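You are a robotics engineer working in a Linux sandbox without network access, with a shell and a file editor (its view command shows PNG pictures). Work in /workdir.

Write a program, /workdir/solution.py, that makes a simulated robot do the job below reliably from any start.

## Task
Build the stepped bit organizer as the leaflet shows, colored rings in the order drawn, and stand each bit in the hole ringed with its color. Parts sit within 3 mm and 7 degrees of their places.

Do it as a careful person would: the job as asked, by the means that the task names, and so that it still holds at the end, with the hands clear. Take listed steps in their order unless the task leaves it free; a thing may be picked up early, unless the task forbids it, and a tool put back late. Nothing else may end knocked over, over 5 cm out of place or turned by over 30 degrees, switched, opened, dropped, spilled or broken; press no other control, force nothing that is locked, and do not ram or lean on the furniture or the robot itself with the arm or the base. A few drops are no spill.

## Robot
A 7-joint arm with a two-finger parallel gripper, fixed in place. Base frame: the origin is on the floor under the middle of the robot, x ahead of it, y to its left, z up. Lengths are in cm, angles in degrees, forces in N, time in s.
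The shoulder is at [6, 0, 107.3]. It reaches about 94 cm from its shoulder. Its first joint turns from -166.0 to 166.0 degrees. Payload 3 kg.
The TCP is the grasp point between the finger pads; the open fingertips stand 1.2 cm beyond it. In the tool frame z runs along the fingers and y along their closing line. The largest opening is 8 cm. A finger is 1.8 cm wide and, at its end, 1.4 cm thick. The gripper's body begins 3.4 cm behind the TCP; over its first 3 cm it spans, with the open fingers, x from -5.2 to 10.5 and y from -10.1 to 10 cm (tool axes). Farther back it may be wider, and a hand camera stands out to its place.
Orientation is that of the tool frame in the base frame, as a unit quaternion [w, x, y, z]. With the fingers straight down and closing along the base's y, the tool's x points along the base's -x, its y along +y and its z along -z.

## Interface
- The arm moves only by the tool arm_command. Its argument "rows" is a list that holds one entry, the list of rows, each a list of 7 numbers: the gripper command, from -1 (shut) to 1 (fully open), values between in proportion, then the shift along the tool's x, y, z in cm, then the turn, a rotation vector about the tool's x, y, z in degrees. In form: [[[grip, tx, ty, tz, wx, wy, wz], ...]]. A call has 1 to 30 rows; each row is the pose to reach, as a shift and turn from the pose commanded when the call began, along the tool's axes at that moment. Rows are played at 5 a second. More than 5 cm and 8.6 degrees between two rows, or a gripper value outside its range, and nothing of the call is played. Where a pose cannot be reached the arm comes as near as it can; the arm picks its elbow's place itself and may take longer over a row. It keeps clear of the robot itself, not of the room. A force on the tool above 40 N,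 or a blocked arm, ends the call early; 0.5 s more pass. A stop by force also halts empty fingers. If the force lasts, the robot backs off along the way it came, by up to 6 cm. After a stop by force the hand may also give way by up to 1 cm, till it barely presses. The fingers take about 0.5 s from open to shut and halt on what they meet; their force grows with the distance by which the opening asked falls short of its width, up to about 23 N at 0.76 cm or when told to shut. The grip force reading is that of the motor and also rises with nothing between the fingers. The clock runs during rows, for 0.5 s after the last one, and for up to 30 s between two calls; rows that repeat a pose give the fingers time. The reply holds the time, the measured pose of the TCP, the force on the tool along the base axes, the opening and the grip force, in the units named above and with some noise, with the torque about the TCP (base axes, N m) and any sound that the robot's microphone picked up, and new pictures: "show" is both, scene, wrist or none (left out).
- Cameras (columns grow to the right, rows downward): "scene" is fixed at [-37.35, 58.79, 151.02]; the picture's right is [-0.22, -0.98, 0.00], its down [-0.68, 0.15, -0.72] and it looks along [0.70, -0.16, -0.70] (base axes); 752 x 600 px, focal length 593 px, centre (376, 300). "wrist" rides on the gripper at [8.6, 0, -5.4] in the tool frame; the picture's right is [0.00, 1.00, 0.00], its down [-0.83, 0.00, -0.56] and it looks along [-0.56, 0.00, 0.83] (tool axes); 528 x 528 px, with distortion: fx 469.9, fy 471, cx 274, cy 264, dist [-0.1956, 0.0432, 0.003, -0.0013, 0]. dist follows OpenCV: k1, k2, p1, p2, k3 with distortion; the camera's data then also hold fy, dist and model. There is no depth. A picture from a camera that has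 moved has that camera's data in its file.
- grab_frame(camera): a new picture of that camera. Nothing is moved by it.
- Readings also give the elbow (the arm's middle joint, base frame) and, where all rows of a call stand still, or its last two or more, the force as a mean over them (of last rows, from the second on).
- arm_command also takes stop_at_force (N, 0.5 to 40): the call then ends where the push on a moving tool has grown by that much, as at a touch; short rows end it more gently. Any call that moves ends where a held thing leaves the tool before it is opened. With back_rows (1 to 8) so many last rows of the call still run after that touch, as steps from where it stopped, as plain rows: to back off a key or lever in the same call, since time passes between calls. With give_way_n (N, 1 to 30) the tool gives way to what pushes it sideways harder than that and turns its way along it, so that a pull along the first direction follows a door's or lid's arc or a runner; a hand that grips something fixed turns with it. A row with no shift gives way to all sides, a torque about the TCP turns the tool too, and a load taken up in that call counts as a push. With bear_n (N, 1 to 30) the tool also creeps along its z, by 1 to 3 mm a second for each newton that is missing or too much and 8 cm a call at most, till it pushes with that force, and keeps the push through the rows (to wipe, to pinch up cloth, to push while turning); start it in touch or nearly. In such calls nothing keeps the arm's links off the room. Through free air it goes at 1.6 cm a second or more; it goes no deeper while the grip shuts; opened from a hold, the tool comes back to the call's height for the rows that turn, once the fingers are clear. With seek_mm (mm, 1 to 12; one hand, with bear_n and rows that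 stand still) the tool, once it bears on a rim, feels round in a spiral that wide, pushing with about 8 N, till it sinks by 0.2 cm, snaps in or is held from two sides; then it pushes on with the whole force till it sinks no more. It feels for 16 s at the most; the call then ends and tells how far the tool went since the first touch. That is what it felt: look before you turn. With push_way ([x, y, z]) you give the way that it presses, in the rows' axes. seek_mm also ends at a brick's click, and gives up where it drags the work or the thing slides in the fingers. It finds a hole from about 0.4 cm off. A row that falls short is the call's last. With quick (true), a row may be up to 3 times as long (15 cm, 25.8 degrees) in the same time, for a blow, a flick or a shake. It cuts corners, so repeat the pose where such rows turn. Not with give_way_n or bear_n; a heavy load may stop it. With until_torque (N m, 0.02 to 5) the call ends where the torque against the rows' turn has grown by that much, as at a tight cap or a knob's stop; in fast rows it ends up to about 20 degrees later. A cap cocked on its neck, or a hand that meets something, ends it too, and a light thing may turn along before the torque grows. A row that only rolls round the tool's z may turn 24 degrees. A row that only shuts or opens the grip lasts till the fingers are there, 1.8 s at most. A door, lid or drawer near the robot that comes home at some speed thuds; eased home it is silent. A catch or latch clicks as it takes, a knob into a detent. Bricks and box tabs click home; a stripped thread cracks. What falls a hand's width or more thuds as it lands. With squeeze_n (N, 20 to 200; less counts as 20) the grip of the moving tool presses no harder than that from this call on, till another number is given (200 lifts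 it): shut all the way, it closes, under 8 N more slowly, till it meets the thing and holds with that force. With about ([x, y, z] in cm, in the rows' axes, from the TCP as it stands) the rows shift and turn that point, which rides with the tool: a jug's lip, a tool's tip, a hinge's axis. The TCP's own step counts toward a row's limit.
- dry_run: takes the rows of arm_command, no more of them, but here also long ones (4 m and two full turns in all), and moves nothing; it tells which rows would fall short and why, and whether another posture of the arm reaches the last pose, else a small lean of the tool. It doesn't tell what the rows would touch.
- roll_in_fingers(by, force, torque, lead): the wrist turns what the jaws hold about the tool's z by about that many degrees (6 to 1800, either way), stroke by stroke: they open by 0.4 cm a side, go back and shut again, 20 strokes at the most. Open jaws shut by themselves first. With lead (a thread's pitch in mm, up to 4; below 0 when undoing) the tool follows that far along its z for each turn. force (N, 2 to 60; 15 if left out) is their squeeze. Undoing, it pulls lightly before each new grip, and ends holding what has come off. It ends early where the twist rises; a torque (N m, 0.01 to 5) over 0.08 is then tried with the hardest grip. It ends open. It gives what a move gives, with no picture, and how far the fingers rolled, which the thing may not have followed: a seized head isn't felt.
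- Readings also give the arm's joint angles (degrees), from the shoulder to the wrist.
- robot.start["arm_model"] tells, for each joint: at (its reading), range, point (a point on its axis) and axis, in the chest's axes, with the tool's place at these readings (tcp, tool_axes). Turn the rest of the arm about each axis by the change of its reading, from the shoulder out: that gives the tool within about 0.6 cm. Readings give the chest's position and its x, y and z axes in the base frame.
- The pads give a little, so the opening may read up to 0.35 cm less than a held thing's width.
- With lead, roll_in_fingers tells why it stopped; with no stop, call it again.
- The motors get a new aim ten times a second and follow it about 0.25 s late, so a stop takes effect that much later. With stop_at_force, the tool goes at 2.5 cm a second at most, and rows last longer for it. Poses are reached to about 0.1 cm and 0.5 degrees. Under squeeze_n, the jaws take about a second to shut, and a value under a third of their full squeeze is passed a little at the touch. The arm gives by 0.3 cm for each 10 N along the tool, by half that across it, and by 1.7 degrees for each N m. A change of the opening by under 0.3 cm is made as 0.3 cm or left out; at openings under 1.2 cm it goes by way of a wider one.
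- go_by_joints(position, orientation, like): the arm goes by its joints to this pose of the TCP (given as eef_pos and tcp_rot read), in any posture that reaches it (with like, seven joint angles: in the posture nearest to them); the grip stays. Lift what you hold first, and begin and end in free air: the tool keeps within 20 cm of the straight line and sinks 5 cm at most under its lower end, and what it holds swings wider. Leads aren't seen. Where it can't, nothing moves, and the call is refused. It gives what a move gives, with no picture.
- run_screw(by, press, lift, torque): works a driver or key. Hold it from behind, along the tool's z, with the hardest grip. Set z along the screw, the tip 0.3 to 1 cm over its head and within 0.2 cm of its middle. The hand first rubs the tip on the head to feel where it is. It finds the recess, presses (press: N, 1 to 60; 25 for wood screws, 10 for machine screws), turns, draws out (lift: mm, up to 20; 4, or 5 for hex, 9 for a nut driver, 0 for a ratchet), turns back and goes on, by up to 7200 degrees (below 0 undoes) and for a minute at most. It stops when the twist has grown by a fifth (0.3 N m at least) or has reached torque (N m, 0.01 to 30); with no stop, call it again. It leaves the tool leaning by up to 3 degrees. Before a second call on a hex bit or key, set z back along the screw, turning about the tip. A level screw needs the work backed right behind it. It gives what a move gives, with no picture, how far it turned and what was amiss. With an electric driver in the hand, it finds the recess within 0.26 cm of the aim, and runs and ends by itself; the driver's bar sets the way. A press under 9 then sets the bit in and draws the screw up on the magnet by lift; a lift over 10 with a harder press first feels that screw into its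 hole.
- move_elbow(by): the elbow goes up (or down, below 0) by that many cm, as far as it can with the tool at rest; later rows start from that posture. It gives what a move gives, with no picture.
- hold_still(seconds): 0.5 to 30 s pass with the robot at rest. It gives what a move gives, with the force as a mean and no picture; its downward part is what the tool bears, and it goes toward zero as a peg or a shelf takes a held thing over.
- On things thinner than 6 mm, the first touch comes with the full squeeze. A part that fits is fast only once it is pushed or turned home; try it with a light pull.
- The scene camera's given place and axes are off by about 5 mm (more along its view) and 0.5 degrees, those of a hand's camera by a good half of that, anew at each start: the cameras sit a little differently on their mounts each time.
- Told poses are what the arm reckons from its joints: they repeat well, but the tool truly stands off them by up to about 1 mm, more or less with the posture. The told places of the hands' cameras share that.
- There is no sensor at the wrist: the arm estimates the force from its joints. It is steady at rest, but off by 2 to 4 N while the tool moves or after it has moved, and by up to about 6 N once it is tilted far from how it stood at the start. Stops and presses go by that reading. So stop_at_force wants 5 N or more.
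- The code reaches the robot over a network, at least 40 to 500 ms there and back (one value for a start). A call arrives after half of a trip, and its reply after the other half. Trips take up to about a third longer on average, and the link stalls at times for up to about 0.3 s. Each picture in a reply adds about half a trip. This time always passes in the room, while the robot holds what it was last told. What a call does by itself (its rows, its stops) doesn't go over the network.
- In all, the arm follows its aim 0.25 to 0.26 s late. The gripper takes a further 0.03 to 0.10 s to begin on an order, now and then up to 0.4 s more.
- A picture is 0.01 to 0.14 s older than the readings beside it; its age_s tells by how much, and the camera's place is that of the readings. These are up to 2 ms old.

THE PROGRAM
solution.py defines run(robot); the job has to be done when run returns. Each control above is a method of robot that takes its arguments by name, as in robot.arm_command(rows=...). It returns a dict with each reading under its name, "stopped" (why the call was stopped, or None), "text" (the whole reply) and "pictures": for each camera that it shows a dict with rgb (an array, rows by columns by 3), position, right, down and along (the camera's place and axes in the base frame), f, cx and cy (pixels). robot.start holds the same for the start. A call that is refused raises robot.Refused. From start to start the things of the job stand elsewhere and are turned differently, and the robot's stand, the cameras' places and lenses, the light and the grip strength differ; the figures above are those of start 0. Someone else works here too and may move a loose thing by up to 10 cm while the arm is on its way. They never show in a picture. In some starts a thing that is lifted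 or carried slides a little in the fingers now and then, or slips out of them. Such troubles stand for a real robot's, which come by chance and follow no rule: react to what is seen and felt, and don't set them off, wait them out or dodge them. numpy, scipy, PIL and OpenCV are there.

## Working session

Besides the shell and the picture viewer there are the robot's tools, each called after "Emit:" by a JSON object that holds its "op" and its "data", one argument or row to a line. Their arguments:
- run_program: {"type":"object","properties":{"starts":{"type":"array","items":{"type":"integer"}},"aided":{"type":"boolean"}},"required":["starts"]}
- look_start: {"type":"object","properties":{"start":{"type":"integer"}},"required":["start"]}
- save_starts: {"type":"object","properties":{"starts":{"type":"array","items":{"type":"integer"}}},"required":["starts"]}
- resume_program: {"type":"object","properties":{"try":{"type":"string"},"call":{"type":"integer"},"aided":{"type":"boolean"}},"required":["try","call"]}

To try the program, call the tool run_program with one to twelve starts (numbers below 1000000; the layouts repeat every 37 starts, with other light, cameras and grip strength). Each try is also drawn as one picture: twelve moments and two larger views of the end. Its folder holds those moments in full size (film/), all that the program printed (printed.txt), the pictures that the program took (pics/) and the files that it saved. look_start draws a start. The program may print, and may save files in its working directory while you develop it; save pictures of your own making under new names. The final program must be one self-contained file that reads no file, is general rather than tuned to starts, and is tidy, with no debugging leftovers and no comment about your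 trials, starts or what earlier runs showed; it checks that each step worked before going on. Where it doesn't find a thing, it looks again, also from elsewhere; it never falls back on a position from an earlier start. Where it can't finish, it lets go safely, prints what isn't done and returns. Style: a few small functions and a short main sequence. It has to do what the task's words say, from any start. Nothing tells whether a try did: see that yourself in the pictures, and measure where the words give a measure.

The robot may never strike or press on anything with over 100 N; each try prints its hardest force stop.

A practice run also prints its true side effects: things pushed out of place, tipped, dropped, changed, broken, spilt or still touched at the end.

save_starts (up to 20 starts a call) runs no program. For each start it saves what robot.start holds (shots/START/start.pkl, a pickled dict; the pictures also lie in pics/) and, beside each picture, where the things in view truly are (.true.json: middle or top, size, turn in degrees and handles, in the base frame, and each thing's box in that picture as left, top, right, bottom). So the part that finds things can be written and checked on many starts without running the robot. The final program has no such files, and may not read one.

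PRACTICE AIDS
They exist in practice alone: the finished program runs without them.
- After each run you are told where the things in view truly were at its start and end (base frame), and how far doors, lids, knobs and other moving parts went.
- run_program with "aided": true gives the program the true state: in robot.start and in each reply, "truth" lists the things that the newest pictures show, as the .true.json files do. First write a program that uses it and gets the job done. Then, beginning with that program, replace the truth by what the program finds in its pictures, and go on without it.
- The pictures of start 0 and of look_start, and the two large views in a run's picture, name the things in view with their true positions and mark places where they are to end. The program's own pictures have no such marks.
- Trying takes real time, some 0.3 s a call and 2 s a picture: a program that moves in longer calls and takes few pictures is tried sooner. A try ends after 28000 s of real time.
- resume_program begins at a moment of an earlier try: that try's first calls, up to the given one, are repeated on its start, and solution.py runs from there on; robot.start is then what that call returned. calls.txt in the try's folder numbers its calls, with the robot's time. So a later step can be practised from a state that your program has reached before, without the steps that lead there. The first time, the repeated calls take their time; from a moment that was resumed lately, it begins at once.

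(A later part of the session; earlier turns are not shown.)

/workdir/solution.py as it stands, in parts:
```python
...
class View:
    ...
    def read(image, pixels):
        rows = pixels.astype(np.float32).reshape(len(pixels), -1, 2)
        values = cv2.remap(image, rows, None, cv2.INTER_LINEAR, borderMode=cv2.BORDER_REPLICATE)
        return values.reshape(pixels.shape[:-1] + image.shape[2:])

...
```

```bash
cd /workdir && md5sum solution.py && wc -l solution.py && ls runs | tail -14 && ls runs/044_start188 && sed -n 1,60p t_measure.py
```

```text
978d698ddf1b48dbc66c4b32405787ff  solution.py
1532 solution.py
043_start54
043_start55
044_start183
044_start184
044_start185
044_start186
044_start187
044_start188
044_start189
044_start190
044_start191
044_start192
044_start193
044_start194
calls.txt
film
film.png
pics
printed.txt
solution.py
import numpy as np, sys
names="sideL sideR pink green orange blue grey rail5 brown black red purple rail4 white yellow teal".split()
nominal=np.array([(-11.9,0,80.4),(11.9,0,80.4),(-8.8,-4.6,81.8),(-4.4,-4.6,81.6),(0,-4.6,81.8),(4.4,-4.6,81.1),(8.8,-4.6,81.4),(0,-4.6,79.6),
 (-7.8,0,83.9),(-2.6,0,83.8),(2.6,0,83.6),(7.8,0,83.7),(0,0,82.0),(-6.4,4.6,86.1),(0,4.6,86.0),(6.4,4.6,86.7)])
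for line in open(sys.argv[1]):
    start,*v=line.split(); p=np.array(v,float).reshape(16,3)
    c=p[:2,:2].mean(0); x=p[1,:2]-p[0,:2]; x/=np.linalg.norm(x); y=np.array([-x[1],x[0]])
    q=np.c_[(p[:,:2]-c)@x,(p[:,:2]-c)@y,p[:,2]]
    e=np.linalg.norm(q-nominal,axis=1)
    print(start,"worst %.2f cm (%s)"%(e.max(),names[e.argmax()]),"z worst %.2f"%abs(q-nominal)[:,2].max())
```

View /workdir/runs/044_start188/film.png

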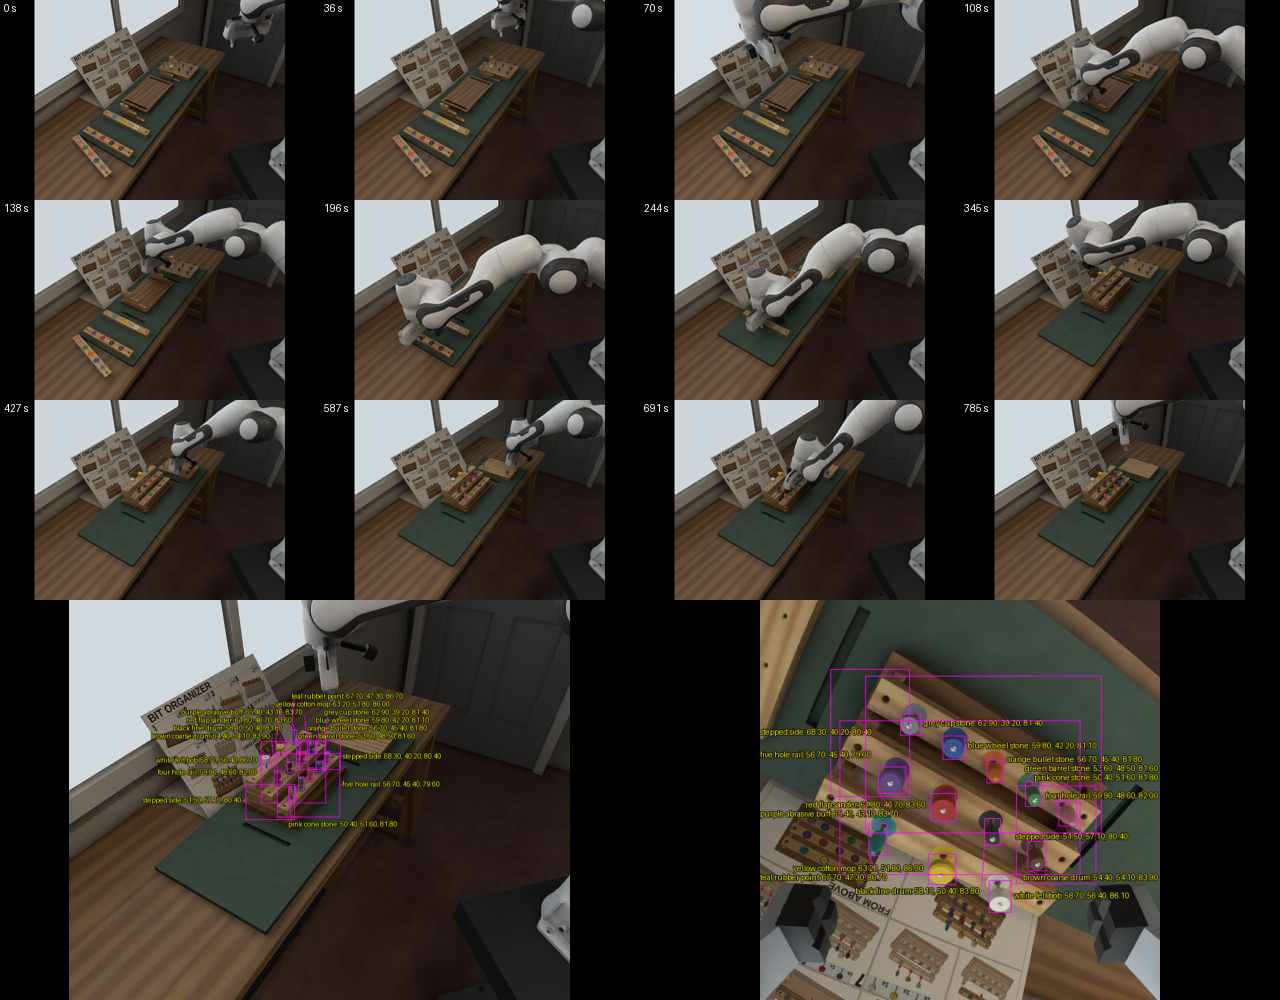

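```bash
cd /workdir && md5sum runs/044_start*/solution.py | awk '{print $1}' | sort | uniq -c; for d in runs/044_start*; do echo "== $d"; cat $d/printed.txt; done; python -c "import ast;ast.parse(open('solution.py').read());print('parses')"; grep -nE "open\(|truth|imwrite|np\.load|pickle" solution.py
```

```text
     12 978d698ddf1b48dbc66c4b32405787ff
== runs/044_start183
The organizer is built and filled.
== runs/044_start184
The organizer is built and filled.
== runs/044_start185
The organizer is built and filled.
== runs/044_start186
The organizer is built and filled.
== runs/044_start187
install five hole rail: stopped in row 5: the held thing left the tool; the commanded pose is now the measured one
install three hole rail: stopped in row 5: the held thing left the tool; the commanded pose is now the measured one
The organizer is built and filled.
== runs/044_start188
install green bit: stopped in row 6: the held thing left the tool; the commanded pose is now the measured one
The organizer is built and filled.
== runs/044_start189
The organizer is built and filled.
== runs/044_start190
install three hole rail: it is not where it was
The organizer is built and filled.
== runs/044_start191
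The organizer is built and filled.
== runs/044_start192
The organizer is built and filled.
== runs/044_start193
The organizer is built and filled.
== runs/044_start194
The organizer is built and filled.
parses
```

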